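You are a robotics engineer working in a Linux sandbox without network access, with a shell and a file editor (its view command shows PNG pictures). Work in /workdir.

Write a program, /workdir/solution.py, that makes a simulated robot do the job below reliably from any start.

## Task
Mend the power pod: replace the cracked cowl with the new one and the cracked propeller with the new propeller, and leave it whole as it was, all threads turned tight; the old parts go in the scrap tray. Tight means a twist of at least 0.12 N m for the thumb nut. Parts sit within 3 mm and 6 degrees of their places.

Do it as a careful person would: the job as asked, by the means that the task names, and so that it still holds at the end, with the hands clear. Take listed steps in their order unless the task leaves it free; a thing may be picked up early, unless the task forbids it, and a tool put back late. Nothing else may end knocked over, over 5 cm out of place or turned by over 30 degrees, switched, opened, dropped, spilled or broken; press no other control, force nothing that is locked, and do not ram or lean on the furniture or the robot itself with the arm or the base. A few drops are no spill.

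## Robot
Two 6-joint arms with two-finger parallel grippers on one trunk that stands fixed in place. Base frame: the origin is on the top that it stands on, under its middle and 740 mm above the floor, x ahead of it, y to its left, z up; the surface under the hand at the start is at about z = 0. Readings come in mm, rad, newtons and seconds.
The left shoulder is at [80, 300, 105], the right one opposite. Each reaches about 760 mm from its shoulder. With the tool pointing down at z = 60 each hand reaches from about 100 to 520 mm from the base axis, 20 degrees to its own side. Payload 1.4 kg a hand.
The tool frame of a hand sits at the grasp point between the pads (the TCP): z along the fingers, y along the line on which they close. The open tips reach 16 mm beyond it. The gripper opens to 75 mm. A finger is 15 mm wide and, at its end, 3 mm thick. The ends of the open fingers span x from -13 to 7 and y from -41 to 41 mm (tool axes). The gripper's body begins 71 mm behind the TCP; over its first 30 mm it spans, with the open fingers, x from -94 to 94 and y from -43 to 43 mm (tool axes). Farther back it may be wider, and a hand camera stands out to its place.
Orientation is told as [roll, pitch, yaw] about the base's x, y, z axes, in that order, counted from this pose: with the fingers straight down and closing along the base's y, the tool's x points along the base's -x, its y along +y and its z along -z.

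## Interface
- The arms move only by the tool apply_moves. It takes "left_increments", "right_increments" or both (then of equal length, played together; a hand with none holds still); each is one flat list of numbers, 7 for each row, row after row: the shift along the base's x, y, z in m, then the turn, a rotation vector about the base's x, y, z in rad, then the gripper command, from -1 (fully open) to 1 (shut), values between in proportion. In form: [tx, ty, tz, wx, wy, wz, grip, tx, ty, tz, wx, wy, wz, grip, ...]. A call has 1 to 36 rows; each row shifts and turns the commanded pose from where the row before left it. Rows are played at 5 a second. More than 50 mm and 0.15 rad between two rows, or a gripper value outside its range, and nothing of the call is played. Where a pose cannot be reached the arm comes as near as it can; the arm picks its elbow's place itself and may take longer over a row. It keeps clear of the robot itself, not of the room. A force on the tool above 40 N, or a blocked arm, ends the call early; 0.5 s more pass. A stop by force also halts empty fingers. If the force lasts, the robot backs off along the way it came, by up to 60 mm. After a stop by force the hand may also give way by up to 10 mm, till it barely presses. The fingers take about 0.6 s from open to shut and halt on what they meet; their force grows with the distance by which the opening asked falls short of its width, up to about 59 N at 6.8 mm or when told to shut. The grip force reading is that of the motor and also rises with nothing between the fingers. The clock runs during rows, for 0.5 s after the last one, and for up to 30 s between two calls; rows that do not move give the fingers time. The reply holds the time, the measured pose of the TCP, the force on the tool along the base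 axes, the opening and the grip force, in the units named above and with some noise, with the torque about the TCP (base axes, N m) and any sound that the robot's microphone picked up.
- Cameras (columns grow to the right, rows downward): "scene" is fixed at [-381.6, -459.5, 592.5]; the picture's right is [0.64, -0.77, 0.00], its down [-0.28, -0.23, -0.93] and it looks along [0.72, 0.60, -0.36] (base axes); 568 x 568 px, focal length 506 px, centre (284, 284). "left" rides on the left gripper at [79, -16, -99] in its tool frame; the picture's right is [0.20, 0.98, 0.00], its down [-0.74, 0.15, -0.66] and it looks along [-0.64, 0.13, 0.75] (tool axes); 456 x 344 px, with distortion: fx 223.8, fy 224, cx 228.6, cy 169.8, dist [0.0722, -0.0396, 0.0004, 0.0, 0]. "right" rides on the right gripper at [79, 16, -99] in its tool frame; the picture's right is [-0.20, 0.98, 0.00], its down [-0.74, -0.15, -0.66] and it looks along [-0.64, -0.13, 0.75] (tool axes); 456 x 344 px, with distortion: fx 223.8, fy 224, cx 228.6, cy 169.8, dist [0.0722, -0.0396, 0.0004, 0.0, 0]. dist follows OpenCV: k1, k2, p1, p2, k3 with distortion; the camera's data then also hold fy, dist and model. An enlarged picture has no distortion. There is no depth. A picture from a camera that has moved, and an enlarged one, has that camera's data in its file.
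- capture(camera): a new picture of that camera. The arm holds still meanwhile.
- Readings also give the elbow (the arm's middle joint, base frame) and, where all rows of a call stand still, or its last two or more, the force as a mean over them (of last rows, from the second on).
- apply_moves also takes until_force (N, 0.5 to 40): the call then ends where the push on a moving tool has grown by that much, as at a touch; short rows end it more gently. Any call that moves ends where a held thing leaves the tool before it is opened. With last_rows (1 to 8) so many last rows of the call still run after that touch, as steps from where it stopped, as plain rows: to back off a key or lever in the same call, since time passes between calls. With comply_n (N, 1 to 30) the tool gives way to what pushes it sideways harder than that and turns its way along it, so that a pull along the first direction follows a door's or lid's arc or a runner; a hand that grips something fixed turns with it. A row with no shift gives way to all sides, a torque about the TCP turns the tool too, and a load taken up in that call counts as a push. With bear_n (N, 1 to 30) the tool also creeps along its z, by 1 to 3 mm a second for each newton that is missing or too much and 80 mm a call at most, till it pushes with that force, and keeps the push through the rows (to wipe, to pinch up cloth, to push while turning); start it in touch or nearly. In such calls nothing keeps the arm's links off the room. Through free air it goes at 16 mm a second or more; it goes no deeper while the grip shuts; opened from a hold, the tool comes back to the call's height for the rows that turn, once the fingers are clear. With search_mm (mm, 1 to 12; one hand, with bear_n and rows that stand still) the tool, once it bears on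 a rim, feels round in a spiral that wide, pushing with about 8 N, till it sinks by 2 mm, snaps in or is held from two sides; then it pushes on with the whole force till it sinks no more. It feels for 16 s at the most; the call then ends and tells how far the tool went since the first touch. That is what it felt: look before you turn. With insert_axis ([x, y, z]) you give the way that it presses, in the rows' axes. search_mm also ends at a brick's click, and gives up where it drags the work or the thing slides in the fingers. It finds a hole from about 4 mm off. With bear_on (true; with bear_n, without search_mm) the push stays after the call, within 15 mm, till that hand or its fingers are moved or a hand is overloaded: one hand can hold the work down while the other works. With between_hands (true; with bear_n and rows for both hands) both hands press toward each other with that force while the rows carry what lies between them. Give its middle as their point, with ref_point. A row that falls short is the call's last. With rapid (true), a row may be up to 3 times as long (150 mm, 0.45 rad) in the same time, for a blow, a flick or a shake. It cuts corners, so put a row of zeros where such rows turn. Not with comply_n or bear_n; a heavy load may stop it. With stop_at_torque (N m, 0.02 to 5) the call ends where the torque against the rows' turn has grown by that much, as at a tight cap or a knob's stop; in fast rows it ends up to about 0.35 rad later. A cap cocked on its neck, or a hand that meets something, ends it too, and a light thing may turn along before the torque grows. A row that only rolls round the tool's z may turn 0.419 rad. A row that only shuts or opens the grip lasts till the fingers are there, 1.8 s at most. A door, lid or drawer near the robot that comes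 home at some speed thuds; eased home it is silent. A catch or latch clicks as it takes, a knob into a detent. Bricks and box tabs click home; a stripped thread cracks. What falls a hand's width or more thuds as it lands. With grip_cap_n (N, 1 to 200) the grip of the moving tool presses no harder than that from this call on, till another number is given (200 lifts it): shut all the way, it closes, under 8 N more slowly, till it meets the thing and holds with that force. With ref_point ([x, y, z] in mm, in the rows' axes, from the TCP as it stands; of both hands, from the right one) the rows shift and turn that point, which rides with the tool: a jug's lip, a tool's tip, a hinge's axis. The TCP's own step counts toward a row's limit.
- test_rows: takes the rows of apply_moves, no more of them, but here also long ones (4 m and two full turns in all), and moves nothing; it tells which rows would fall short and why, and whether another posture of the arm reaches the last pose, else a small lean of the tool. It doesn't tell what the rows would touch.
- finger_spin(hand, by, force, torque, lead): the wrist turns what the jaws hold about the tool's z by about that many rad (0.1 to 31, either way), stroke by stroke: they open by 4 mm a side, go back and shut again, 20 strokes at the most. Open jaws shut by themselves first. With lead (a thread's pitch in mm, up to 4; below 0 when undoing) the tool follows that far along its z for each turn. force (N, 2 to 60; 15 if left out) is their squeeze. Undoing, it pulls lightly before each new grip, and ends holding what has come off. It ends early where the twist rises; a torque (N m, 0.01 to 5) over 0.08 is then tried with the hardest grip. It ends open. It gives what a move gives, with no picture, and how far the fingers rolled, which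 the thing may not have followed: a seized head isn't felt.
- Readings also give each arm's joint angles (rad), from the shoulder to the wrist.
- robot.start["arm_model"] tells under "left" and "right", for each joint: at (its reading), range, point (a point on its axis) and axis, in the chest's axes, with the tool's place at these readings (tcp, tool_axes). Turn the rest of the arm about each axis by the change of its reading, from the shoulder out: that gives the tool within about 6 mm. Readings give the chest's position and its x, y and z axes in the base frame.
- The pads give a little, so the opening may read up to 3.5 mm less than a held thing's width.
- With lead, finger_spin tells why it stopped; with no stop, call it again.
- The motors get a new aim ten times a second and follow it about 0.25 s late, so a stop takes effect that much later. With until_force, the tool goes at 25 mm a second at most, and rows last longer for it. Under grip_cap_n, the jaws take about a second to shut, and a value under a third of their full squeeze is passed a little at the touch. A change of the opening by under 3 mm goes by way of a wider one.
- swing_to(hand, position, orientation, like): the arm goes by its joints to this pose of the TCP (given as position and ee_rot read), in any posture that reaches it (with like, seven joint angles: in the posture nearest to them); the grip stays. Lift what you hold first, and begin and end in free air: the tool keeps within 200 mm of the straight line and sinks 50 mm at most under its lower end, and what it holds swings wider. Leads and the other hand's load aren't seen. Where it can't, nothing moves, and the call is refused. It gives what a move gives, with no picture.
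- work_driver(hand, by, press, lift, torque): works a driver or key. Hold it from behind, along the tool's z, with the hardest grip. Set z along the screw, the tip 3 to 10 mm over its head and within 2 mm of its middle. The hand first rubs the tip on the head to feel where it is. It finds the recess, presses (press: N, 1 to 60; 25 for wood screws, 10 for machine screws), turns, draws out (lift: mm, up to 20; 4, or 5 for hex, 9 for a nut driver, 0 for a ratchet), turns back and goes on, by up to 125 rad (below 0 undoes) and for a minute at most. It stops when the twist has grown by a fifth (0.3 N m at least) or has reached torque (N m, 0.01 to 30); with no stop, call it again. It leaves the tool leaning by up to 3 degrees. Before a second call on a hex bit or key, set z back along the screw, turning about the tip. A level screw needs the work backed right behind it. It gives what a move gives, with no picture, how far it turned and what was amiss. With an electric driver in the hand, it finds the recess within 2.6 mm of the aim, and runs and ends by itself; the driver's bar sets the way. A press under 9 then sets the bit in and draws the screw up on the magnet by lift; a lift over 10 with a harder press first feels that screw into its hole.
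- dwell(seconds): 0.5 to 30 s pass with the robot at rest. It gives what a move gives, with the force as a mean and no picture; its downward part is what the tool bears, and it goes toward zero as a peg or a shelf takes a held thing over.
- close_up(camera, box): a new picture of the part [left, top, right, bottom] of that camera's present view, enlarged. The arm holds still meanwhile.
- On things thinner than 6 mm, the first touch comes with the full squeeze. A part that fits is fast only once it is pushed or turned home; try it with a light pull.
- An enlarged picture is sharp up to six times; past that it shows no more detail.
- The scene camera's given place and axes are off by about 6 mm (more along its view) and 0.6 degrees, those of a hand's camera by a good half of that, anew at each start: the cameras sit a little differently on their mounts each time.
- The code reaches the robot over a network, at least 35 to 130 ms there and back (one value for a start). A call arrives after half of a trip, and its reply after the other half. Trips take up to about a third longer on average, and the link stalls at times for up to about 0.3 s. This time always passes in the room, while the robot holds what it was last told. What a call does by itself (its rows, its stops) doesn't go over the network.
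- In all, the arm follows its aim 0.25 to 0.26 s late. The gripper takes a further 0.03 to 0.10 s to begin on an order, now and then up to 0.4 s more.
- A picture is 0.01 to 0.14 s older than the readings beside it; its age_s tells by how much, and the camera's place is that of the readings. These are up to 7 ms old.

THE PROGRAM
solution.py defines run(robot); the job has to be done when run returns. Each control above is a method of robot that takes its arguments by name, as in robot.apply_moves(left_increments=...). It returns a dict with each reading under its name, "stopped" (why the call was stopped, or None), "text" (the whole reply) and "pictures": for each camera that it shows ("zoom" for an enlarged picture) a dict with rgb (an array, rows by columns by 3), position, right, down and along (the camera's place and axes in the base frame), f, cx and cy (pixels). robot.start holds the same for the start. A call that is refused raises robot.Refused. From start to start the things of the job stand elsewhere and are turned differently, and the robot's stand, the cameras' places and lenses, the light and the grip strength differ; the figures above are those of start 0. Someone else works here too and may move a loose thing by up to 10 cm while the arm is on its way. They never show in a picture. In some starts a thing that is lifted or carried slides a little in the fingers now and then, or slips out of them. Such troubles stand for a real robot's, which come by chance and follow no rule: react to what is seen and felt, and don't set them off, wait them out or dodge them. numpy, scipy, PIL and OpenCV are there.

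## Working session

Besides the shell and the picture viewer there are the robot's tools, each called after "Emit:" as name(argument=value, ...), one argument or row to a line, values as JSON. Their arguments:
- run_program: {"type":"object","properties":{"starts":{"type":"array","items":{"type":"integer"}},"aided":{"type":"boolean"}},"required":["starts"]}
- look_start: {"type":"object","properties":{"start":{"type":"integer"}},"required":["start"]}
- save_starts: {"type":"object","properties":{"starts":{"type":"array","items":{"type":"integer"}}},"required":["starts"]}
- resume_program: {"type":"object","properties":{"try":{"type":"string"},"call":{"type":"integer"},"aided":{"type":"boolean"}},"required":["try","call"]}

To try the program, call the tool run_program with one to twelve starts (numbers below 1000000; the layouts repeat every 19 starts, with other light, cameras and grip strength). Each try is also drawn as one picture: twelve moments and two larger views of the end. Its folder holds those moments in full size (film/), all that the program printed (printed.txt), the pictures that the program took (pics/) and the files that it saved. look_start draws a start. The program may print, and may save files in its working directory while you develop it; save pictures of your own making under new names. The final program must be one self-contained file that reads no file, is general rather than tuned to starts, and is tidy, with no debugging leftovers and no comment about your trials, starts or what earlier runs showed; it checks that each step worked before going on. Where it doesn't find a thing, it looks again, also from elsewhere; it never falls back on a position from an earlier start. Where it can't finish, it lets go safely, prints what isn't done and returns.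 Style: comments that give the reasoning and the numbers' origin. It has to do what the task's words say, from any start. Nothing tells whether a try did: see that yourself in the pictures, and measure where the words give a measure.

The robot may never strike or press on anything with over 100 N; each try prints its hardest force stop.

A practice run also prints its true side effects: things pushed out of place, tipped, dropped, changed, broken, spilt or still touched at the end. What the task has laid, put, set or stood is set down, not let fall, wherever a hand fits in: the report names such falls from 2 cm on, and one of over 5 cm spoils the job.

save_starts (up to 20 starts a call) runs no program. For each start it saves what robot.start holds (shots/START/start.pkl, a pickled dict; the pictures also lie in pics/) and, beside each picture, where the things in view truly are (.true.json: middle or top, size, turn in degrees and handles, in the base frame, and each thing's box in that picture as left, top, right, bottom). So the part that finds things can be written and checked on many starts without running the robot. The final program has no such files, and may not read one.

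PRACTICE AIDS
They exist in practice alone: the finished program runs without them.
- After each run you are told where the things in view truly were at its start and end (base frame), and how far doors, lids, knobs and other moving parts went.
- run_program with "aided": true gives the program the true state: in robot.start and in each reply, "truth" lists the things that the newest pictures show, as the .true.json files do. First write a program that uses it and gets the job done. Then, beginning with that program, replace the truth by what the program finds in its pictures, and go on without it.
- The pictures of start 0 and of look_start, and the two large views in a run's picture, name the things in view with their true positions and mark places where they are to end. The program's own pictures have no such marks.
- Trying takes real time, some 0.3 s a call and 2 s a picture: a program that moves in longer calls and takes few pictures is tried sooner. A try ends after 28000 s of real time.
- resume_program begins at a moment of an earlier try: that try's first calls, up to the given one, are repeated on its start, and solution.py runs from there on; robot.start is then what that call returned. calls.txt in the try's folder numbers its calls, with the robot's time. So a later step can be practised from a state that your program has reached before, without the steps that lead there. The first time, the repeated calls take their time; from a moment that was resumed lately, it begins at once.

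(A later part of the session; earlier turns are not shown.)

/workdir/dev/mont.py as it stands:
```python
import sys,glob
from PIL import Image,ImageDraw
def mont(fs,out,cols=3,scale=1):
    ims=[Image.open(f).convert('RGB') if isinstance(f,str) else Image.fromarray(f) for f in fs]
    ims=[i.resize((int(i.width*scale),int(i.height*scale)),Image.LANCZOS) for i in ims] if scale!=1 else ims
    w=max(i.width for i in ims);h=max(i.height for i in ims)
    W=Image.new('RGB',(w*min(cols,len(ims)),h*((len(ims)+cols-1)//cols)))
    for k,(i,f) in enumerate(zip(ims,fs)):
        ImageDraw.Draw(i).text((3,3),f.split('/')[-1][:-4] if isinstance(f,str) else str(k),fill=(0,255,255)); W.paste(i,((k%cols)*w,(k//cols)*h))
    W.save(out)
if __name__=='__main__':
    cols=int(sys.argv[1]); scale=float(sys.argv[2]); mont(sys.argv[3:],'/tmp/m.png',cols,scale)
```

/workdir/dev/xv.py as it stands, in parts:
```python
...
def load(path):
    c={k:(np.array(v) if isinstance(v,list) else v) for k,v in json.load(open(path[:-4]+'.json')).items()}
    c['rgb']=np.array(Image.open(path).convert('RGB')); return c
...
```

```bash
cd /workdir; ls; ls dev dev/src; cat dev/src/10_geometry.py dev/src/20_bodies.py dev/src/25_parts.py
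```

```text
dev
pics
runs
shots
solution.py
start0
dev:
__pycache__
build.py
core.py
dbg.py
errfit.py
finger_fit.py
kin.py
mont.py
src
stand_fit.py
state_a.pkl
xe.py
xlib.py
xv.py

dev/src:
10_geometry.py
20_bodies.py
25_parts.py
30_vision.py
40_arm.py
from collections import namedtuple

import cv2
import numpy as np
from scipy.ndimage import gaussian_filter1d
from scipy.optimize import least_squares

X, Y, Z = np.eye(3)
DEG = np.pi / 180


class Trouble(Exception):
    """A step did not work; the text says which."""


# ---------------------------------------------------------------- geometry
# Lengths are in mm, angles in rad, and a pose is a 4 x 4 matrix.

def rotation(vector):
    return cv2.Rodrigues(np.asarray(vector, float))[0]


def rotvec(matrix):
    """The rotation vector of a matrix, exact for tiny turns too."""
    skew = np.array([matrix[2, 1] - matrix[1, 2], matrix[0, 2] - matrix[2, 0], matrix[1, 0] - matrix[0, 1]]) / 2
    sine, cosine = np.linalg.norm(skew), (np.trace(matrix[:3, :3]) - 1) / 2
    if cosine < -0.9:
        return cv2.Rodrigues(np.ascontiguousarray(matrix[:3, :3]))[0].ravel()
    return skew * (np.arctan2(sine, cosine) / sine if sine > 1e-12 else 1)


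def frame(place=(0, 0, 0), axes=np.eye(3)):
    pose = np.eye(4)
    pose[:3, :3], pose[:3, 3] = axes, place
    return pose


def frame_of(place, columns):
    """A pose from axes that were rounded for printing."""
    u, _, v = np.linalg.svd(np.array(columns, float).T)
    return frame(place, u @ v)


def upright(place, yaw=0.0):
    return frame(place, rotation(yaw * Z))


def about(point, vector, shift=(0, 0, 0)):
    """The motion that turns by a rotation vector round a point, then shifts."""
    axes = rotation(vector)
    return frame(point - axes @ point + shift, axes)


def inverse(pose):
    return frame(-pose[:3, 3] @ pose[:3, :3], pose[:3, :3].T)


def carry(pose, points):
    return np.asarray(points, float) @ pose[:3, :3].T + pose[:3, 3]


def difference(to, since):
    """Shift and rotation vector, along the outer axes, from one pose to another."""
    return np.r_[to[:3, 3] - since[:3, 3], rotvec(to[:3, :3] @ since[:3, :3].T)]


def stepped(pose, step):
    return frame(pose[:3, 3] + step[:3], rotation(step[3:]) @ pose[:3, :3])


def norm(vectors):
    return np.linalg.norm(vectors, axis=-1)


def unit(vectors):
    return vectors / (norm(vectors)[..., None] + 1e-12)


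def heading(angle):
    return np.stack([np.cos(angle), np.sin(angle), np.zeros_like(angle)], -1)


def bearing(vector):
    return np.arctan2(vector[1], vector[0])


def wrap(angle, period=2 * np.pi):
    return (angle + period / 2) % period - period / 2


def tilt_of(pose):
    return np.arccos(np.clip(pose[2, 2], -1, 1))


def tool_axes(yaw, lean):
    """Fingers down, leaning toward the bearing yaw about the line on which they close."""
    return rotation(yaw * Z) @ rotation(-lean * Y) @ np.diag([-1.0, 1.0, -1.0])


# ------------------------------------------------------------------ bodies
# A body tells which of its edges to look for and which points lie inside it (to
# reckon what it hides). An edge point is a row of 12: place, tangent, outward
# direction and cue. The cue is the direction in log(R, G, B) in which the colour
# changes from outside to inside; logarithms make it blind to exposure and colour
# cast. A cue of zeros takes any edge.

ANY = np.zeros(3)
BRIGHTER = np.ones(3) / np.sqrt(3)
DARKER = -BRIGHTER
BLUER = np.array([-0.5, 0.0, 0.85])
REDDER = np.array([0.6, -0.7, -0.3])
YELLOWER = np.array([0.35, 0.35, -0.85])
ORANGER = np.array([0.7, -0.1, -0.7])


def edge_rows(places, tangents, outward, cue):
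    return np.hstack(np.broadcast_arrays(np.atleast_2d(places), tangents, outward, cue))


def line(start, end, outward, cue, count):
    start, end = np.array(start, float), np.array(end, float)
    return edge_rows(np.linspace(start, end, count), unit(end - start), np.array(outward, float), cue)


def ring(centre, radius, cue, count, inward=False):
    out = heading(np.arange(count) * 2 * np.pi / count)
    return edge_rows(np.array(centre) + radius * out, np.cross(Z, out), -out if inward else out, cue)


class Turned:
    """A body of revolution round its z, with its foot at z = 0."""

    def __init__(self, name, profile, cue, bore=0.0, rims=True):
        self.name, self.cue, self.bore, self.rims = name, cue, bore, rims
        self.levels, self.radii = np.array(profile, float).T
        self.height, self.width = self.levels[-1], 2 * self.radii.max()
        self.centre = Z * self.height / 2
        self.reach = np.hypot(self.height, self.width) / 2

    def radius_at(self, level):
        return np.interp(level, self.levels, self.radii)

    def inside(self, points, margin):
        z = points[..., 2]
        return (z > -margin) & (z < self.height + margin) & (norm(points[..., :2]) < self.radius_at(z) + margin)

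    def edges(self, eye):
        rows = [self.flanks(eye)]
        if self.rims:
            for level, side in ((0, -1), (self.height, 1)):
                rim = ring(Z * level, self.radius_at(level), self.cue, 48)
                sight = unit(eye - rim[:, :3])
                face_seen = side * sight[:, 2] > 0
                wall_seen = (sight * self.wall_normals(rim[:, 6:9], level)).sum(1) > 0
                # Between two faces of the same part only the shading tells an edge.
                rim[face_seen & wall_seen, 9:] = ANY
                rim[~face_seen & wall_seen, 6:9] = side * Z
                rows.append(rim[face_seen | wall_seen])
                if self.bore and face_seen.all():
                    rows.append(ring(Z * level, self.bore / 2, ANY, 24))
        return np.vstack(rows)

    def slope_at(self, level):
        low, high = np.maximum(level - 0.3, 0), np.minimum(level + 0.3, self.height)
        return (self.radius_at(high) - self.radius_at(low)) / (high - low)

    def wall_normals(self, outward, level):
        return unit(outward - np.multiply.outer(self.slope_at(level), Z))

    def flanks(self, eye):
        """The two lines along which the sight grazes the wall."""
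        levels = np.linspace(0, self.height, int(np.clip(self.height / 2, 5, 26)) + 2)[1:-1]
        radii, slopes = self.radius_at(levels), self.slope_at(levels)
        cosine = (radii + slopes * (eye[2] - levels)) / max(norm(eye[:2]), 1e-6)
        rows = []
        for side in (-1, 1):
            out = heading(bearing(eye) + side * np.arccos(np.clip(cosine, -1, 1)))
            places = radii[:, None] * out + levels[:, None] * Z
            normals = self.wall_normals(out, levels)
            rows.append(edge_rows(places, np.cross(normals, unit(eye - places)), normals, self.cue)[abs(cosine) < 0.97])
        return np.vstack(rows)


class Stand:
    """The pod's stand: a dark board with four screws, and on two cheeks a pale plate."""
    name = "stand"
    BOARD, BOARD_TOP = np.array([54.8, 74.8]), 12.0
    PLATE, PLATE_FOOT, PLATE_TOP = np.array([38.0, 40.0]), 32.0, 36.0
    SCREWS, SCREW_RADIUS = np.array([43.0, 63.0, 13.0]), 4.0
    centre, reach = Z * 24, 58.0

    def inside(self, points, margin):
        z = points[..., 2]
        return (z > 14) & (z < self.PLATE_TOP + margin) & (abs(points[..., :2]) < self.PLATE + margin).all(-1)

    def edges(self, eye):
        rows = [ring(self.SCREWS * (a, b, 1), self.SCREW_RADIUS, BLUER, 12) for a in (-1, 1) for b in (-1, 1)]
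        for half, foot, top, cue, count in ((self.PLATE, self.PLATE_FOOT, self.PLATE_TOP, BRIGHTER, 22),
                                            (self.BOARD, 0.0, self.BOARD_TOP, DARKER, 10)):
            for out in (X, -X, Y, -Y):
                along = np.cross(Z, out)
                depth, span = abs(out[:2]) @ half, (abs(along[:2]) @ half - 4) * along
                # Only the outline is used: the foot of a side that faces the eye, else its top.
                faces = eye @ out > depth
                middle = out * depth + Z * (foot if faces else top)
                rows.append(line(middle - span, middle + span, -Z if faces else out, cue, count))
        return np.vstack(rows)


class Fingers:
    """Both fingers in the tool frame, as their outlines show in the hand's own camera."""
    name = "fingers"
    NEAR, TIP = 5.85, 15.3                                  # the side toward the camera; the flat end
    LEVELS = np.array([-70.0, -40.0, -12.2, TIP])
    THICKNESS = np.array([32.0, 18.5, 7.15, 2.3])
    FAR = np.array([-71.6, -48.8, -27.7, -6.8])             # the sloping side
    centre, reach = np.array([-15.0, 0, -25.0]), 85.0

    def __init__(self, gap):
        self.gap = gap

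    def inside(self, points, margin):
        x, z = points[..., 0], points[..., 2]
        depth = abs(points[..., 1]) - self.gap / 2
        return ((z < self.TIP + margin) & (x < self.NEAR + margin) & (x > np.interp(z, self.LEVELS, self.FAR) - margin)
                & (depth > -margin) & (depth < np.interp(z, self.LEVELS, self.THICKNESS) + margin))

    def edges(self, eye):
        rows = []
        for side in (-1, 1):
            def near(z):
                return self.NEAR, side * (self.gap / 2 + np.interp(z, self.LEVELS, self.THICKNESS)), z

            def far(z):
                return np.interp(z, self.LEVELS, self.FAR), side * self.gap / 2, z

            pad = side * self.gap / 2
            rows += [line(near(12), near(-9), side * Y, DARKER, 14), line(near(-15), near(-35), side * Y, DARKER, 8),
                     line(far(13), far(-12), -X, DARKER, 14),
                     line((-4.5, pad, self.TIP), (3.5, pad, self.TIP), Z, DARKER, 6)]
        return np.vstack(rows)


class Group:
    """Bodies that keep their places to each other, taken as one."""

    def __init__(self, members):
        self.members = members
        self.name = members[0][0].name
        centres = np.array([carry(pose, body.centre) for body, pose in members])
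        self.centre = centres.mean(0)
        self.reach = max(norm(c - self.centre) + body.reach for c, (body, _) in zip(centres, members))

    def edges(self, eye):
        return np.vstack([placed_edges(pose, body.edges(carry(inverse(pose), eye))) for body, pose in self.members])


def placed_edges(pose, rows):
    axes = pose[:3, :3].T
    return np.hstack([carry(pose, rows[:, :3]), rows[:, 3:6] @ axes, rows[:, 6:9] @ axes, rows[:, 9:]])


def hides(body, pose, points, eye, margin):
    """Which of the points the body hides from the eye: their sight lines are sampled where they pass it."""
    if isinstance(body, Group):
        return np.any([hides(member, pose @ place, points, eye, margin) for member, place in body.members], 0)
    local, eye = carry(inverse(pose), points), carry(inverse(pose), eye)
    sight = unit(eye - local)
    nearest = ((body.centre - local) * sight).sum(1)
    chord = np.sqrt(np.maximum((body.reach + 2) ** 2 - norm(local + nearest[:, None] * sight - body.centre) ** 2, 0))
    first = np.maximum(nearest - chord, 0.8 + 2 * max(margin, 0))
    last = np.minimum(nearest + chord, norm(eye - local) - 20)
    along = np.linspace(first, np.maximum(first, last), 56).T
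    return body.inside(local[:, None] + along[..., None] * sight[:, None], margin).any(1) & (last > first)


# The parts, as measured in close-ups; heights are over the table.
STAND = Stand()
COWL_PROFILE = [(0, 28.3), (20, 28.5), (35, 27), (51, 23)]
OLD_COWL = Turned("cracked cowl", COWL_PROFILE, REDDER, bore=24)
NEW_COWL = Turned("new cowl", COWL_PROFILE, YELLOWER, bore=24)
BACKPLATE = Turned("backplate", [(0, 23), (8, 23)], DARKER, bore=7)
CONE = Turned("cone", [(0, 22.8), (12, 22.5), (25, 20), (35, 15.5), (44, 9), (50, 2)], BLUER, rims=False)
```

```bash
cd /workdir; cat dev/src/30_vision.py
```

```text
# ------------------------------------------------------------------ vision

Fit = namedtuple("Fit", "pose share count information")


class View:
    """A picture and the pose of its camera (x right, y down, z along the sight)."""

    def __init__(self, picture, pose=None):
        self.rgb = picture["rgb"].astype(np.float32)
        self.size = np.array(self.rgb.shape[1::-1])
        self.focal = np.array([picture["f"], picture.get("fy", picture["f"])])
        self.middle = np.array([picture["cx"], picture["cy"]])
        self.distortion = np.array(picture.get("dist", np.zeros(5)), float)
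        self.told = frame_of(picture["position"], [picture["right"], picture["down"], picture["along"]])
        self.pose = self.told if pose is None else pose
        self.blockers = []

    @property
    def eye(self):
        return self.pose[:3, 3]

    def pixels(self, points):
        local = carry(inverse(self.pose), points)
        flat = local[..., :2] / np.maximum(local[..., 2:], 1.0)
        # The lens polynomial turns back far outside the picture, so it is held there.
        square = np.minimum((flat ** 2).sum(-1, keepdims=True), 1.8)
        return self.middle + self.focal * flat * (1 + self.distortion[0] * square + self.distortion[1] * square ** 2)

    def rays(self, pixels):
        bent = flat = (np.asarray(pixels, float) - self.middle) / self.focal
        for _ in range(5):
            square = (flat ** 2).sum(-1, keepdims=True)
            flat = bent / (1 + self.distortion[0] * square + self.distortion[1] * square ** 2)
        return unit(np.concatenate([flat, np.ones_like(flat[..., :1])], -1) @ self.pose[:3, :3].T)

    def at_height(self, pixels, height):
        rays = self.rays(pixels)
        return self.eye + rays * (height - self.eye[2]) / np.minimum(rays[..., 2:], -0.02)

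    def within(self, pixels, border=3):
        return ((pixels > border) & (pixels < self.size - border)).all(-1)

    def colours(self, pixels):
        # Pixel centres lie at half numbers.
        return cv2.remap(self.rgb, (pixels - 0.5).astype(np.float32), None, cv2.INTER_LINEAR,
                         borderMode=cv2.BORDER_REPLICATE)

    def scale(self, point):
        """Pixels a millimetre at that point."""
        return self.focal[0] / max((point - self.eye) @ self.pose[:3, 2], 20.0)

    def visible(self, points, others=()):
        seen = self.within(self.pixels(points))
        for body, pose in [*self.blockers, *others]:
            if seen.any():
                seen[seen] = ~hides(body, pose, points[seen], self.eye, 0.8)
        return seen

    def outline(self, body, pose, others=()):
        """The body's edge points that show, placed in the room."""
        rows = placed_edges(pose, body.edges(carry(inverse(pose), self.eye)))
        rows = rows[self.visible(rows[:, :3], others)]
        return rows[~hides(body, pose, rows[:, :3], self.eye, -0.3)] if len(rows) else rows

    def normals(self, rows):
        pixels = self.pixels(rows[:, :3])
        along, out = (self.pixels(rows[:, :3] + 0.1 * rows[:, k:k + 3]) - pixels for k in (3, 6))
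        normals = unit(along[:, ::-1] * (1, -1))
        return pixels, normals * np.where((normals * out).sum(1) < 0, -1, 1)[:, None]

    def find_edges(self, pixels, normals, cues, width):
        """For each point the offset of the likeliest edge along its normal, and a weight from 0 to 1."""
        steps = np.arange(-np.ceil(width) - 4, np.ceil(width) + 4.1, 0.5)
        across = pixels[:, None] + steps[:, None] * normals[:, None]
        along = (normals[:, ::-1] * (1, -1))[:, None]
        colours = sum(self.colours(across + k * along) for k in (-1, 0, 1)) / 3
        change = -2 * gaussian_filter1d(colours, 1.6, axis=1, order=1)
        strength = norm(change)
        score = edge_score(change / (gaussian_filter1d(colours, 2, axis=1) + 25), cues[:, None])
        peak = np.zeros(strength.shape, bool)
        peak[:, 1:-1] = (strength[:, 1:-1] >= strength[:, :-2]) & (strength[:, 1:-1] > strength[:, 2:])
        # Changes under 2 % a pixel are grain; from 10 % on, all edges count alike.
        weight = np.where(peak & (score > 0.02) & (abs(steps) <= width), np.tanh(score / 0.1), 0)
        best = (weight * np.exp(-0.5 * (steps / width) ** 2)).argmax(1).clip(1, len(steps) - 2)
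        index = np.arange(len(pixels))
        before, top, after = (strength[index, best + k] for k in (-1, 0, 1))
        fraction = np.clip(0.25 * (before - after) / np.minimum(before - 2 * top + after, -1e-6), -0.5, 0.5)
        return steps[best] + fraction, weight[index, best]


def edge_score(change, cues):
    return np.where(cues.any(-1), (change * cues).sum(-1), 0.7 * norm(change))


def rough_places(view, body, pose, others, reach, count):
    """Slide the outline over the picture, up to reach mm each way; the best few poses and the step in pixels."""
    rows = view.outline(body, pose, others)
    if len(rows) < 10:
        return [], 0
    centre = carry(pose, body.centre)
    scale, distance = view.scale(centre), norm(centre - view.eye)
    step = max(1.5, min(reach * scale / 9, 6.0))
    picture = np.log(cv2.GaussianBlur(view.rgb, (0, 0), 0.7 * step) + 25)
    slopes = [cv2.Sobel(picture, -1, 1 - k, k) * step / 8 for k in (0, 1)]
    rows = rows[::1 + len(rows) // 130]
    pixels, normals = view.normals(rows)
    middle = view.pixels(centre)
    span = np.arange(-int(reach * scale / step), int(reach * scale / step) + 1) * step
    shifts = np.stack(np.meshgrid(span, span), -1).reshape(-1, 2)
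    size = max(norm(pixels - middle).max(), 10.0)
    half = min(int(min(reach, 15.0) / distance * size / (1.5 * step) + 0.5), 3)
    found = []
    for growth in 1 + np.arange(-half, half + 1) * 1.5 * step / size:
        spots = middle + (pixels - middle) * growth + shifts[:, None]
        u, v = np.moveaxis(spots.astype(int).clip(0, view.size - 1), -1, 0)
        change = -(slopes[0][v, u] * normals[:, :1] + slopes[1][v, u] * normals[:, 1:])
        scores = (np.tanh(np.maximum(edge_score(change, rows[:, 9:]), 0) / 0.15) * view.within(spots)).sum(1)
        found += [(scores[k], shifts[k], growth) for k in np.argsort(-scores)[:12 * count]]
    chosen = []
    for _, shift, growth in sorted(found, key=lambda entry: -entry[0]):
        if len(chosen) < count and all(norm(shift - other) > 2.5 * step for other, _ in chosen):
            chosen.append((shift, growth))
    return [frame(view.eye + view.rays(middle + shift) * distance / growth - centre) @ pose
            for shift, growth in chosen], step


def refine(view, body, pose, guess, prior, others, widths):
    """Gauss-Newton on the distances to the picture's edges, in ever narrower bands, with outliers played down."""
    for width in widths:
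        rows = view.outline(body, pose, others)
        if len(rows) < 10:
            return Fit(pose, 0.0, 0, np.zeros((6, 6)))
        pixels, normals = view.normals(rows)
        offsets, weights = view.find_edges(pixels, normals, rows[:, 9:], width)
        pull = np.stack([((view.pixels(rows[:, :3] + 0.1 * axis) - pixels) * normals).sum(1) / 0.1
                         for axis in (X, Y, Z)], 1)
        jacobian = np.hstack([pull, np.cross(rows[:, :3] - pose[:3, 3], pull)])
        strayed, step = difference(pose, guess), np.zeros(6)
        for round_ in range(5):
            misses = offsets - jacobian @ step
            trust = weights / (1 + (misses / (width / (1.5 if round_ == 0 else 3.5))) ** 2) ** 2
            # Neighbouring points err alike, so each counts as good to one pixel only.
            information = jacobian.T @ (trust[:, None] * jacobian)
            step = np.linalg.solve(information + prior, jacobian.T @ (trust * offsets) - prior @ strayed)
        pose = stepped(pose, step)
    near = max(1.0, 0.2 * view.scale(pose[:3, 3]))
    hits = np.minimum(2.5 * weights, 1) * (abs(offsets - jacobian @ step) < near)
    return Fit(pose, hits.mean(), hits.sum(), information)


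def track(view, body, guess, slack, lean, turn=None, others=(), tries=3):
    """Fit a body's pose to a picture, from a guess good to slack mm, lean rad of tilt and turn rad about its z.

    The fit's share is the part of the visible outline that lies on an edge of the picture."""
    axis = guess[:3, 2]
    prior = np.zeros((6, 6))
    prior[:3, :3] = np.eye(3) * (2 / slack) ** 2
    prior[3:, 3:] = (np.eye(3) - np.outer(axis, axis)) / lean ** 2 + np.outer(axis, axis) / (turn or 1e-4) ** 2
    starts, step = rough_places(view, body, guess, others, slack, tries)
    widths = (2.5 * step + 1, 1.6 * step + 1, 3.5, 2.5, 2)
    fits = [refine(view, body, pose, guess, prior, others, widths) for pose in starts]
    return max(fits, key=lambda fit: fit.share * fit.count, default=Fit(guess, 0.0, 0, np.zeros((6, 6))))


def patches(view, test, least):
    """The connected patches of pixels whose log colour ratios (R/G, G/B) pass a test, largest first."""
    logs = np.log(cv2.GaussianBlur(view.rgb, (0, 0), 0.8) + 6)
    mask = test(logs[..., 0] - logs[..., 1], logs[..., 1] - logs[..., 2]) & (view.rgb.max(-1) > 35)
    count, labels, stats, _ = cv2.connectedComponentsWithStats(mask.astype(np.uint8))
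    order = [k for k in np.argsort(-stats[:, cv2.CC_STAT_AREA]) if k and stats[k, cv2.CC_STAT_AREA] >= least]
    return [np.argwhere(labels == k)[:, ::-1] + 0.5 for k in order[:12]]
```

```bash
cd /workdir; cat dev/src/40_arm.py; cat dev/dbg.py; cat solution.py
```

```text
# --------------------------------------------------------------------- arm

Sighting = namedtuple("Sighting", "joints stand root")


class Arm:
    """One arm, moved in true poses.

    The motors' readings miss the true pose by several degrees, but smoothly: by an offset
    at each joint and a shift of the whole arm. These errors are fitted to the sightings
    of the stand, and all moves go through the fitted model."""

    # Spreads of the errors: joint offsets, shift of the tool, tilt of the foot, sag of shoulder
    # and elbow, turn and remaining shift of the camera on its mount.
    SPREADS = np.r_[np.array([1.0, 1.5, 1.5, 4.0, 3.0, 3.0]) * DEG, [10.0] * 3, [0.2 * DEG] * 2, [0.5 * DEG] * 2,
                    [0.4 * DEG] * 3, [0.3] * 3]
    OPEN = 75.0
    STOP_MARGIN = 0.03          # rad kept from each joint's end: the aim leads the reading by up to 0.02

    def __init__(self, robot, side):
        self.robot, self.side = robot, side
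        model = robot.start["arm_model"][side]
        chest = np.array(robot.start["chest position"])
        self.used = [k for k, axis in enumerate(model["axis"]) if np.any(axis)]
        self.at = np.array(model["at"])[self.used]
        self.limits = np.array(model["range"])[self.used] + (self.STOP_MARGIN, -self.STOP_MARGIN)
        self.points = np.array(model["point"])[self.used] + chest
        self.axes = unit(np.array(model["axis"])[self.used])
        self.first_tool = frame_of(model["tcp"] + chest, model["tool_axes"])
        self.foot = self.points[0] * (1, 1, 0)
        self.lens = View(robot.start["pictures"][side])
        self.told_mount = inverse(self.first_tool) @ self.lens.told
        self.mount = self.told_mount
        self.sightings = []
        self.pivot = self.at
        self.set_errors(np.zeros(len(self.SPREADS)))
        self.opening = self.OPEN
        self.read(robot.start)
        self.aim = self.joints

    def read(self, reply):
        self.reply = reply
        self.joints = np.array(reply[self.side + "_joint angles"])[self.used]
        self.gap = reply[self.side + "_finger_gap"]
        self.force = np.array(reply[self.side + "_force"])
        self.torque = np.array(reply[self.side + "_torque"])

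    # The model

    def chain(self, joints):
        """The tool's pose at these angles, and its Jacobian."""
        pose, axes, points = np.eye(4), np.empty((6, 3)), np.empty((6, 3))
        for k in range(6):
            axes[k], points[k] = pose[:3, :3] @ self.axes[k], carry(pose, self.points[k])
            pose = pose @ about(self.points[k], self.axes[k] * (joints[k] - self.at[k]))
        pose = pose @ self.first_tool
        return pose, np.vstack([np.cross(axes, pose[:3, 3] - points).T, axes.T])

    def set_errors(self, errors):
        self.errors = errors
        self.local = self.room = np.eye(4)
        told = self.chain(self.pivot)[0][:3, 3]
        off = self.true_pose(self.pivot)[:3, 3]
        self.room = about(off, np.r_[errors[9:11], 0], told - off + errors[6:9])
        self.camera = about(Z * Fingers.TIP, errors[13:16], errors[16:19]) @ self.mount

    def true_joints(self, joints):
        # The sag follows how far the upper arm and the forearm reach out.
        upper, fore = np.sin(joints[1]), np.sin(joints[1] + joints[2])
        return joints + self.errors[:6] + np.r_[0, self.errors[11] * (upper + fore - 1.3), self.errors[12] * (fore - 1), 0, 0, 0]

    def true_pose(self, joints):
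        return self.local @ self.room @ self.chain(self.true_joints(joints))[0]

    @property
    def pose(self):
        return self.true_pose(self.joints)

    def solve(self, goal, joints=None, told=False):
        """The angles that bring the tool to a true pose, or None if it is out of reach."""
        if joints is None:
            joints = self.seed(goal)
        goal = goal if told else inverse(self.local @ self.room) @ goal
        for _ in range(25):
            pose, jacobian = self.chain(joints if told else self.true_joints(joints))
            miss = difference(goal, pose)
            if norm(miss[:3]) < 0.01 and norm(miss[3:]) < 5e-5:
                return joints if told or ((joints > self.limits[:, 0]) & (joints < self.limits[:, 1])).all() else None
            step = np.linalg.lstsq(jacobian, miss, rcond=1e-9)[0]
            joints = joints + step * min(1.0, 0.5 / abs(step).max())
        return None

    def seed(self, goal):
        """An elbow-up posture that faces the goal."""
        swing = self.azimuth(goal[:3, 3])
        roll = wrap(bearing(np.cross(goal[:3, 1], Z)) - swing)
        return np.array([swing * self.axes[0, 2], 0.4, 1.4, 1.3, np.pi / 2, roll * np.sign(self.axes[5, 2])])

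    def azimuth(self, point):
        return bearing(point - self.foot)

    def reaches(self, goals, spare=0.0):
        for goal in goals:
            joints = self.solve(goal)
            if joints is None or min((joints - self.limits[:, 0]).min(), (self.limits[:, 1] - joints).min()) < spare:
                return False
        return True

    def outward(self, place, lean=0.0, turn=0.0, spare=0.02):
        """The pose at a place that faces away from the arm's foot, leaning as little more than lean as it must."""
        for extra in np.arange(0, 50, 2.5) * DEG:
            goal = frame(place, rotation(-(lean + extra) * heading(self.azimuth(place) + np.pi / 2))
                         @ tool_axes(self.azimuth(place) + turn, 0))
            if self.reaches([goal], spare):
                return goal
        raise Trouble(f"the {self.side} hand does not reach {np.round(place)}")

    def calibrate(self, stand, free_stand=False):
        """Fit the errors to all sightings, and the stand's place with them if it is not known yet."""
        def stand_at(values):
            return about(stand[:3, 3], values[-1] * Z, np.r_[values[-3:-1], 0]) @ stand if free_stand else stand

        def misses(scaled):
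            values = scaled * spreads
            self.set_errors(values[:len(self.SPREADS)])
            return np.concatenate([seen.root @ difference(seen.stand, inverse(self.true_pose(seen.joints) @ self.camera)
                                                          @ stand_at(values)) for seen in self.sightings] + [scaled])

        spreads = np.r_[self.SPREADS, [100.0, 100.0, 1.0] if free_stand else []]
        first = np.r_[self.errors, np.zeros(3 * free_stand)] / spreads
        best = least_squares(misses, first, loss="soft_l1", f_scale=2.0, max_nfev=15).x
        misses(best)
        return stand_at(best * spreads)

    def note_sighting(self, view, fit):
        """Keep a fit of the stand, in the camera's axes, weighted by how well it and the model can be trusted."""
        to_camera = np.kron(np.eye(2), view.pose[:3, :3].T)
        spread = to_camera @ np.linalg.inv(fit.information + 1e-4 * np.eye(6)) @ to_camera.T
        spread += np.diag([0.3] * 3 + [0.1 * DEG] * 3) ** 2
        self.sightings.append(Sighting(self.joints, inverse(view.pose) @ fit.pose,
                                       np.linalg.cholesky(np.linalg.inv(spread)).T))

    # The camera

    def look(self, points=None):
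        """A picture of the hand's camera, enlarged to these points of the room if any are given."""
        box = None
        if points is not None:
            self.lens.pose = self.pose @ self.camera
            box = box_round(self.lens, points)
        reply = self.robot.capture(camera=self.side) if box is None else self.robot.close_up(camera=self.side, box=box)
        view = View(next(iter(reply["pictures"].values())))
        # The picture tells the camera's place more finely than the rounded joint readings do.
        fine = self.solve(view.told @ inverse(self.told_mount), self.joints, told=True)
        self.joints = self.joints if fine is None else fine
        view.pose = self.pose @ self.camera
        view.blockers = [(Fingers(self.gap), self.pose)]
        return view

    def find_mount(self):
        """The open fingers' outlines tell where the camera sits on the hand."""
        fingers = Fingers(self.OPEN)
        view = self.look(carry(self.pose, [(0, -52, 26), (0, 52, 26), (6, -58, -25), (6, 58, -25), (-25, 0, -10)]))
        view.blockers = []
        fit = track(view, fingers, self.pose, 11, 1e-4)
        if fit.share > 0.7:
            self.mount = inverse(fit.pose) @ self.pose @ self.mount
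            self.set_errors(self.errors)
        return fit.share > 0.7

    # Moves

    def play(self, postures, openings=None, **options):
        """Send the arm through these postures, a row each; tells why it stopped early, if it did."""
        last, rows = self.chain(self.aim)[0], []
        for k, joints in enumerate(postures):
            pose = self.chain(joints)[0]
            step = difference(pose, last)
            self.opening = self.opening if openings is None else float(np.clip(openings[k], 0, self.OPEN))
            rows.append([*(step[:3] / 1000), *step[3:], 1 - 2 * self.opening / self.OPEN])
            last = pose
        for first in range(0, len(rows), 36):
            flat = [float(value) for row in rows[first:first + 36] for value in row]
            self.read(self.robot.apply_moves(**{self.side + "_increments": flat}, **options))
            stop = self.reply["stopped"] or next((str(key) for key in self.reply if "out of reach" in key), None)
            if stop:
                self.aim = self.joints
                return stop
        self.aim = postures[-1]
        return None

    def path(self, goals, pace):
        """Postures along straight lines through the goals, pace mm and 0.12 rad apart at most."""
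        postures, joints = [], self.aim
        for goal in goals:
            start = self.true_pose(joints)
            way = difference(goal, start)
            count = max(1, int(np.ceil(max(norm(way[:3]) / pace, norm(way[3:]) / 0.12))))
            for k in range(1, count + 1):
                joints = self.solve(stepped(start, way * k / count), joints)
                if joints is None:
                    raise Trouble(f"the {self.side} hand does not reach {np.round(goal[:3, 3])}")
                postures.append(joints)
        return postures

    def push(self, *goals, pace=4.0, **options):
        """Move the aim only: where something holds the hand back, the soft joints press on it."""
        postures = self.path(goals, pace)
        return self.play(postures + postures[-1:], **options)

    def move(self, *goals, pace=20.0):
        """Move through free air. The step is reckoned from the reading, so the lag of the joints drops out."""
        self.aim = self.joints
        stop = self.push(*goals, pace=pace)
        if stop:
            raise Trouble(f"the {self.side} hand was stopped on its way ({stop})")

    def swing(self, goal):
        """A long move above everything, along the joints, so that it curves round the arm's foot."""
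        joints = self.solve(goal)
        if joints is None:
            raise Trouble(f"the {self.side} hand does not reach {np.round(goal[:3, 3])}")
        fine = np.linspace(self.joints, joints, 9)
        poses = [self.chain(posture)[0] for posture in fine]
        steps = np.array([difference(b, a) for a, b in zip(poses, poses[1:])])
        count = int(np.ceil(8 * max(norm(steps[:, :3]).max() / 32, norm(steps[:, 3:]).max() / 0.13, 0.1)))
        self.aim = self.joints
        stop = self.play([*np.linspace(self.joints, joints, count + 1)[1:], joints])
        if stop:
            raise Trouble(f"the {self.side} hand was stopped on its way ({stop})")

    def grip(self, opening, **options):
        self.play([self.aim], [opening], **options)


def box_round(view, points, border=4.0):
    """The box for a close-up that holds these points; None if they lie outside the picture."""
    pixels = view.pixels(points)
    low, high = np.maximum(pixels.min(0) - border, 0), np.minimum(pixels.max(0) + border, view.size)
    if (high - low).min() < 4:
        return None
    half = np.maximum((high - low) / 2, view.size / 12)         # past six times no more detail shows
    middle = np.clip((low + high) / 2, half, view.size - half)
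    return [float(value) for value in np.r_[middle - half, middle + half]]
# development helpers round the core
import sys,pickle,os,json; sys.path.insert(0,'/workdir/dev')
import numpy as np, cv2
import core
from core import *
from PIL import Image
from mont import mont
np.set_printoptions(precision=2,suppress=True,linewidth=200)
def overlay(view,items,k=2,others=()):
    im=cv2.resize(view.rgb.astype(np.uint8),None,fx=k,fy=k,interpolation=cv2.INTER_CUBIC)
    for i,(b,p) in enumerate(items):
        rows=view.outline(b,p,others)
        for u in view.pixels(rows[:,:3])*k: cv2.circle(im,(int(u[0]),int(u[1])),1 if k>1 else 0,[(0,255,255),(0,255,0),(255,0,255)][i%3],-1)
    return im
def ps(T):
    from scipy.spatial.transform import Rotation as Rot
    R=T[:3,:3] if T[2,2]>0 else T[:3,:3]@np.diag([-1,1,-1])
    return f"{T[:3,3].round(1)} {Rot.from_matrix(R).as_euler('xyz',degrees=True).round(1)}"
class Wrap:
    """counts calls, prints replies"""
    def __init__(s,robot,n=0,loud=False): s._r=robot; s.n=n; s.start=robot.start; s.Refused=robot.Refused; s.loud=loud; s.truth=robot.start.get('truth')
    def __getattr__(s,k):
        if k.startswith('__'): raise AttributeError(k)
        f=getattr(s._r,k)
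        def g(**kw):
            s.n+=1; r=f(**kw); s.last=r
            if r.get('truth'): s.truth=r['truth']
            if 'left_position' in r:
                h='right' if 'right_increments' in kw or kw.get('hand')=='right' else 'left'
                extra={a:v for a,v in r.items() if a not in('text','pictures','truth','time_s','stopped','arm_model') and not a.startswith(('left_','right_','chest')) and 'joints allow' not in a}
                if s.loud or extra or r['stopped']: print(f'#{s.n}',k[:5],r['time_s'],r[h+'_position'],'F',r[h+'_force'],'T',r[h+'_torque'],'gap',r[h+'_finger_gap'],r[h+'_gripper_force'],r['stopped'] or '',extra or '')
            return r
        return g
    def __getstate__(s): return {'n':s.n}
    def show(s,*names):
        for t in s.truth or []:
            if any(n in t['name'] for n in names): print('   TRUE',t['name'],t.get('centre'),t.get('size'),'yaw',t.get('yaw'),'tilt',t.get('tilt'),t.get('foot_top_z'))
def keep(name,obj): pickle.dump(obj,open(f'/workdir/dev/state_{name}.pkl','wb'))
def fetch(name): return pickle.load(open(f'/workdir/dev/state_{name}.pkl','rb'))
def scene_at(rb,cam,P,half=45):
    v=View(cam); u=v.pixels(np.array(P,float)); h=half*v.scale(np.array(P,float))
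    return View(rb.close_up(camera='scene',box=[float(x) for x in np.r_[u-h,u+h]])['pictures']['zoom'])
def corners(P,hx,hy,z0,z1): return np.array(P)+np.array([[a*hx,b*hy,z] for a in(-1,1) for b in(-1,1) for z in(z0,z1)])
import sys; sys.path.insert(0,'/workdir/dev')
from dbg import *
import time
def run(robot):
    rb=Wrap(robot); arm=Arm(rb,'left')
    P=np.array([t for t in robot.start['truth'] if t['name']=='spinner cone'][0]['centre'])*[1,1,0]
    stand=upright(P); views=[]
    arm.move(arm.outward(arm.pose[:3,3]*[1,1,0]+[0,0,200]))
    e=heading(arm.azimuth(P))
    arm.swing(arm.outward(P-90*e+Z*210,8*DEG))
    print(arm.find_mount(),ps(inverse(arm.told_mount)@arm.mount))
    pod=Group([(STAND,frame()),(OLD_COWL,frame(Z*36)),(BACKPLATE,frame(Z*91)),(CONE,frame(Z*99))])
    for i,(back,z,lean,turn) in enumerate([(90,210,8,0),(110,140,0,0),(60,190,20,0),(30,190,10,45),(30,190,10,-45),(100,180,0,0)]):
        if i: arm.move(arm.outward(P-back*e+Z*z,lean*DEG,turn*DEG))
        m=35 if i==0 else 5
        v=arm.look(corners(P,55+m,75+m,0,100)); t=time.time()
        if i==0:
            fits=[track(v,pod,about(P+Z*50,np.array([0,b,c])*DEG)@stand,50,4*DEG,4*DEG,tries=1) for b in(-6,0,6) for c in (-5,5)]
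            print([round(f.share,2) for f in fits]); fit=max(fits,key=lambda f:f.share*f.count)
        else: fit=track(v,pod,stand,8,1.5*DEG,1.5*DEG)
        print(ps(fit.pose),round(fit.share,2),int(fit.count),round(time.time()-t,2))
        views.append((v,fit))
        arm.note_sighting(v,fit); arm.calibrate(stand); print('   ',np.degrees(arm.errors[:6]),arm.errors[6:9],round(time.time()-t,2))
    keep('a',(arm,stand,robot.start['pictures']['scene'])); print('calls',rb.n)
    pickle.dump(views,open('views.pkl','wb'))
    mont([overlay(v,[(pod,f.pose)],1) for v,f in views],'m.png',3)
```

View /workdir/runs/009_start1/m.png

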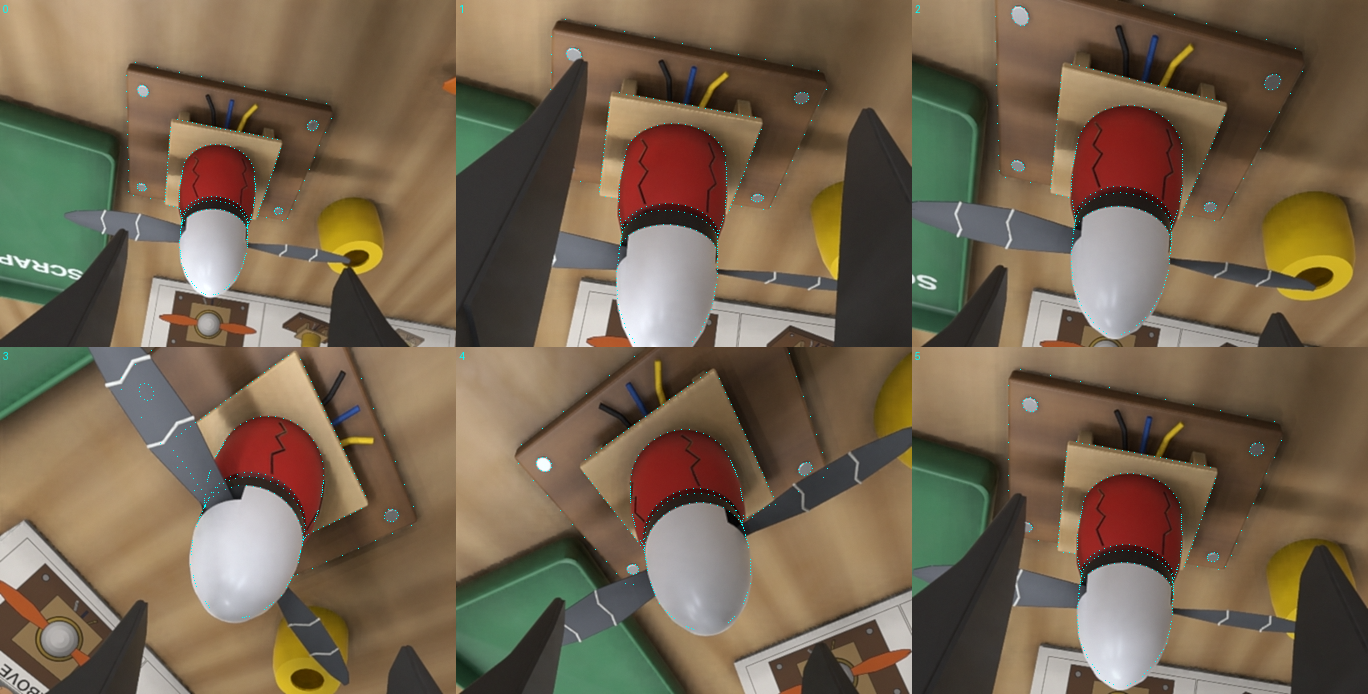

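```bash
cd /workdir; cat runs/009_start1/printed.txt; cat runs/009_start1/calls.txt | cut -c1-150; python3 -c "
import json
for t in json.load(open('shots/1/pics/000_scene.true.json')): print(t)
" | cut -c1-330; ls shots/1/pics
```

```text
True [-5.5 -3.2  9. ] [ 0. -0. -0.]
[np.float64(0.8), np.float64(0.8), np.float64(0.81), np.float64(0.8), np.float64(0.8), np.float64(0.8)]
[370.3 305.8   0.5] [-0.3 -0.3  1.4] 0.81 287 0.47
    [ 0.14 -0.03 -0.02  0.3   0.01 -1.31] [-2.3   0.09  0.19] 0.55
[366.1 304.3  -1. ] [ 0.   0.2 -0.1] 0.74 241 0.16
    [ 0.34 -0.67 -0.22  1.14 -0.07 -1.03] [-1.51  0.15  2.54] 0.23
[367.7 304.6  -0. ] [-0.  -0.2 -0. ] 0.76 263 0.17
    [ 0.12 -0.56 -0.35  1.22 -0.16 -1.24] [-1.6   0.7   2.49] 0.24
[366.  306.3   0.1] [0.  0.3 0.2] 0.55 162 0.15
    [ 0.36 -1.11  0.17  1.05  0.23 -1.07] [-1.01 -0.06  3.38] 0.23
[366.8 303.    0.6] [-0.  -0.3 -0.2] 0.69 218 0.15
    [-0.05 -1.29  0.5   1.06  0.21 -1.44] [-0.01  1.08  2.76] 0.3
[366.5 305.1  -0.8] [-0.1  0.1  0.1] 0.75 259 0.17
    [-0.04 -1.28  0.46  1.12  0.23 -1.44] [0.07 1.01 2.77] 0.26
calls 14
1 1.6 s apply_moves
2 3.2 s apply_moves
3 3.3 s close_up
4 3.5 s close_up
5 5.7 s apply_moves
6 5.8 s close_up
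7 7.6 s apply_moves
8 7.7 s close_up
9 10.2 s apply_moves
10 10.2 s close_up
11 14.1 s apply_moves
12 14.2 s close_up
13 16.7 s apply_moves
14 16.8 s close_up
time_s
things
000_left.json
000_left.png
000_left.true.json
000_right.json
000_right.png
000_right.true.json
000_scene.json
000_scene.png
000_scene.true.json
```

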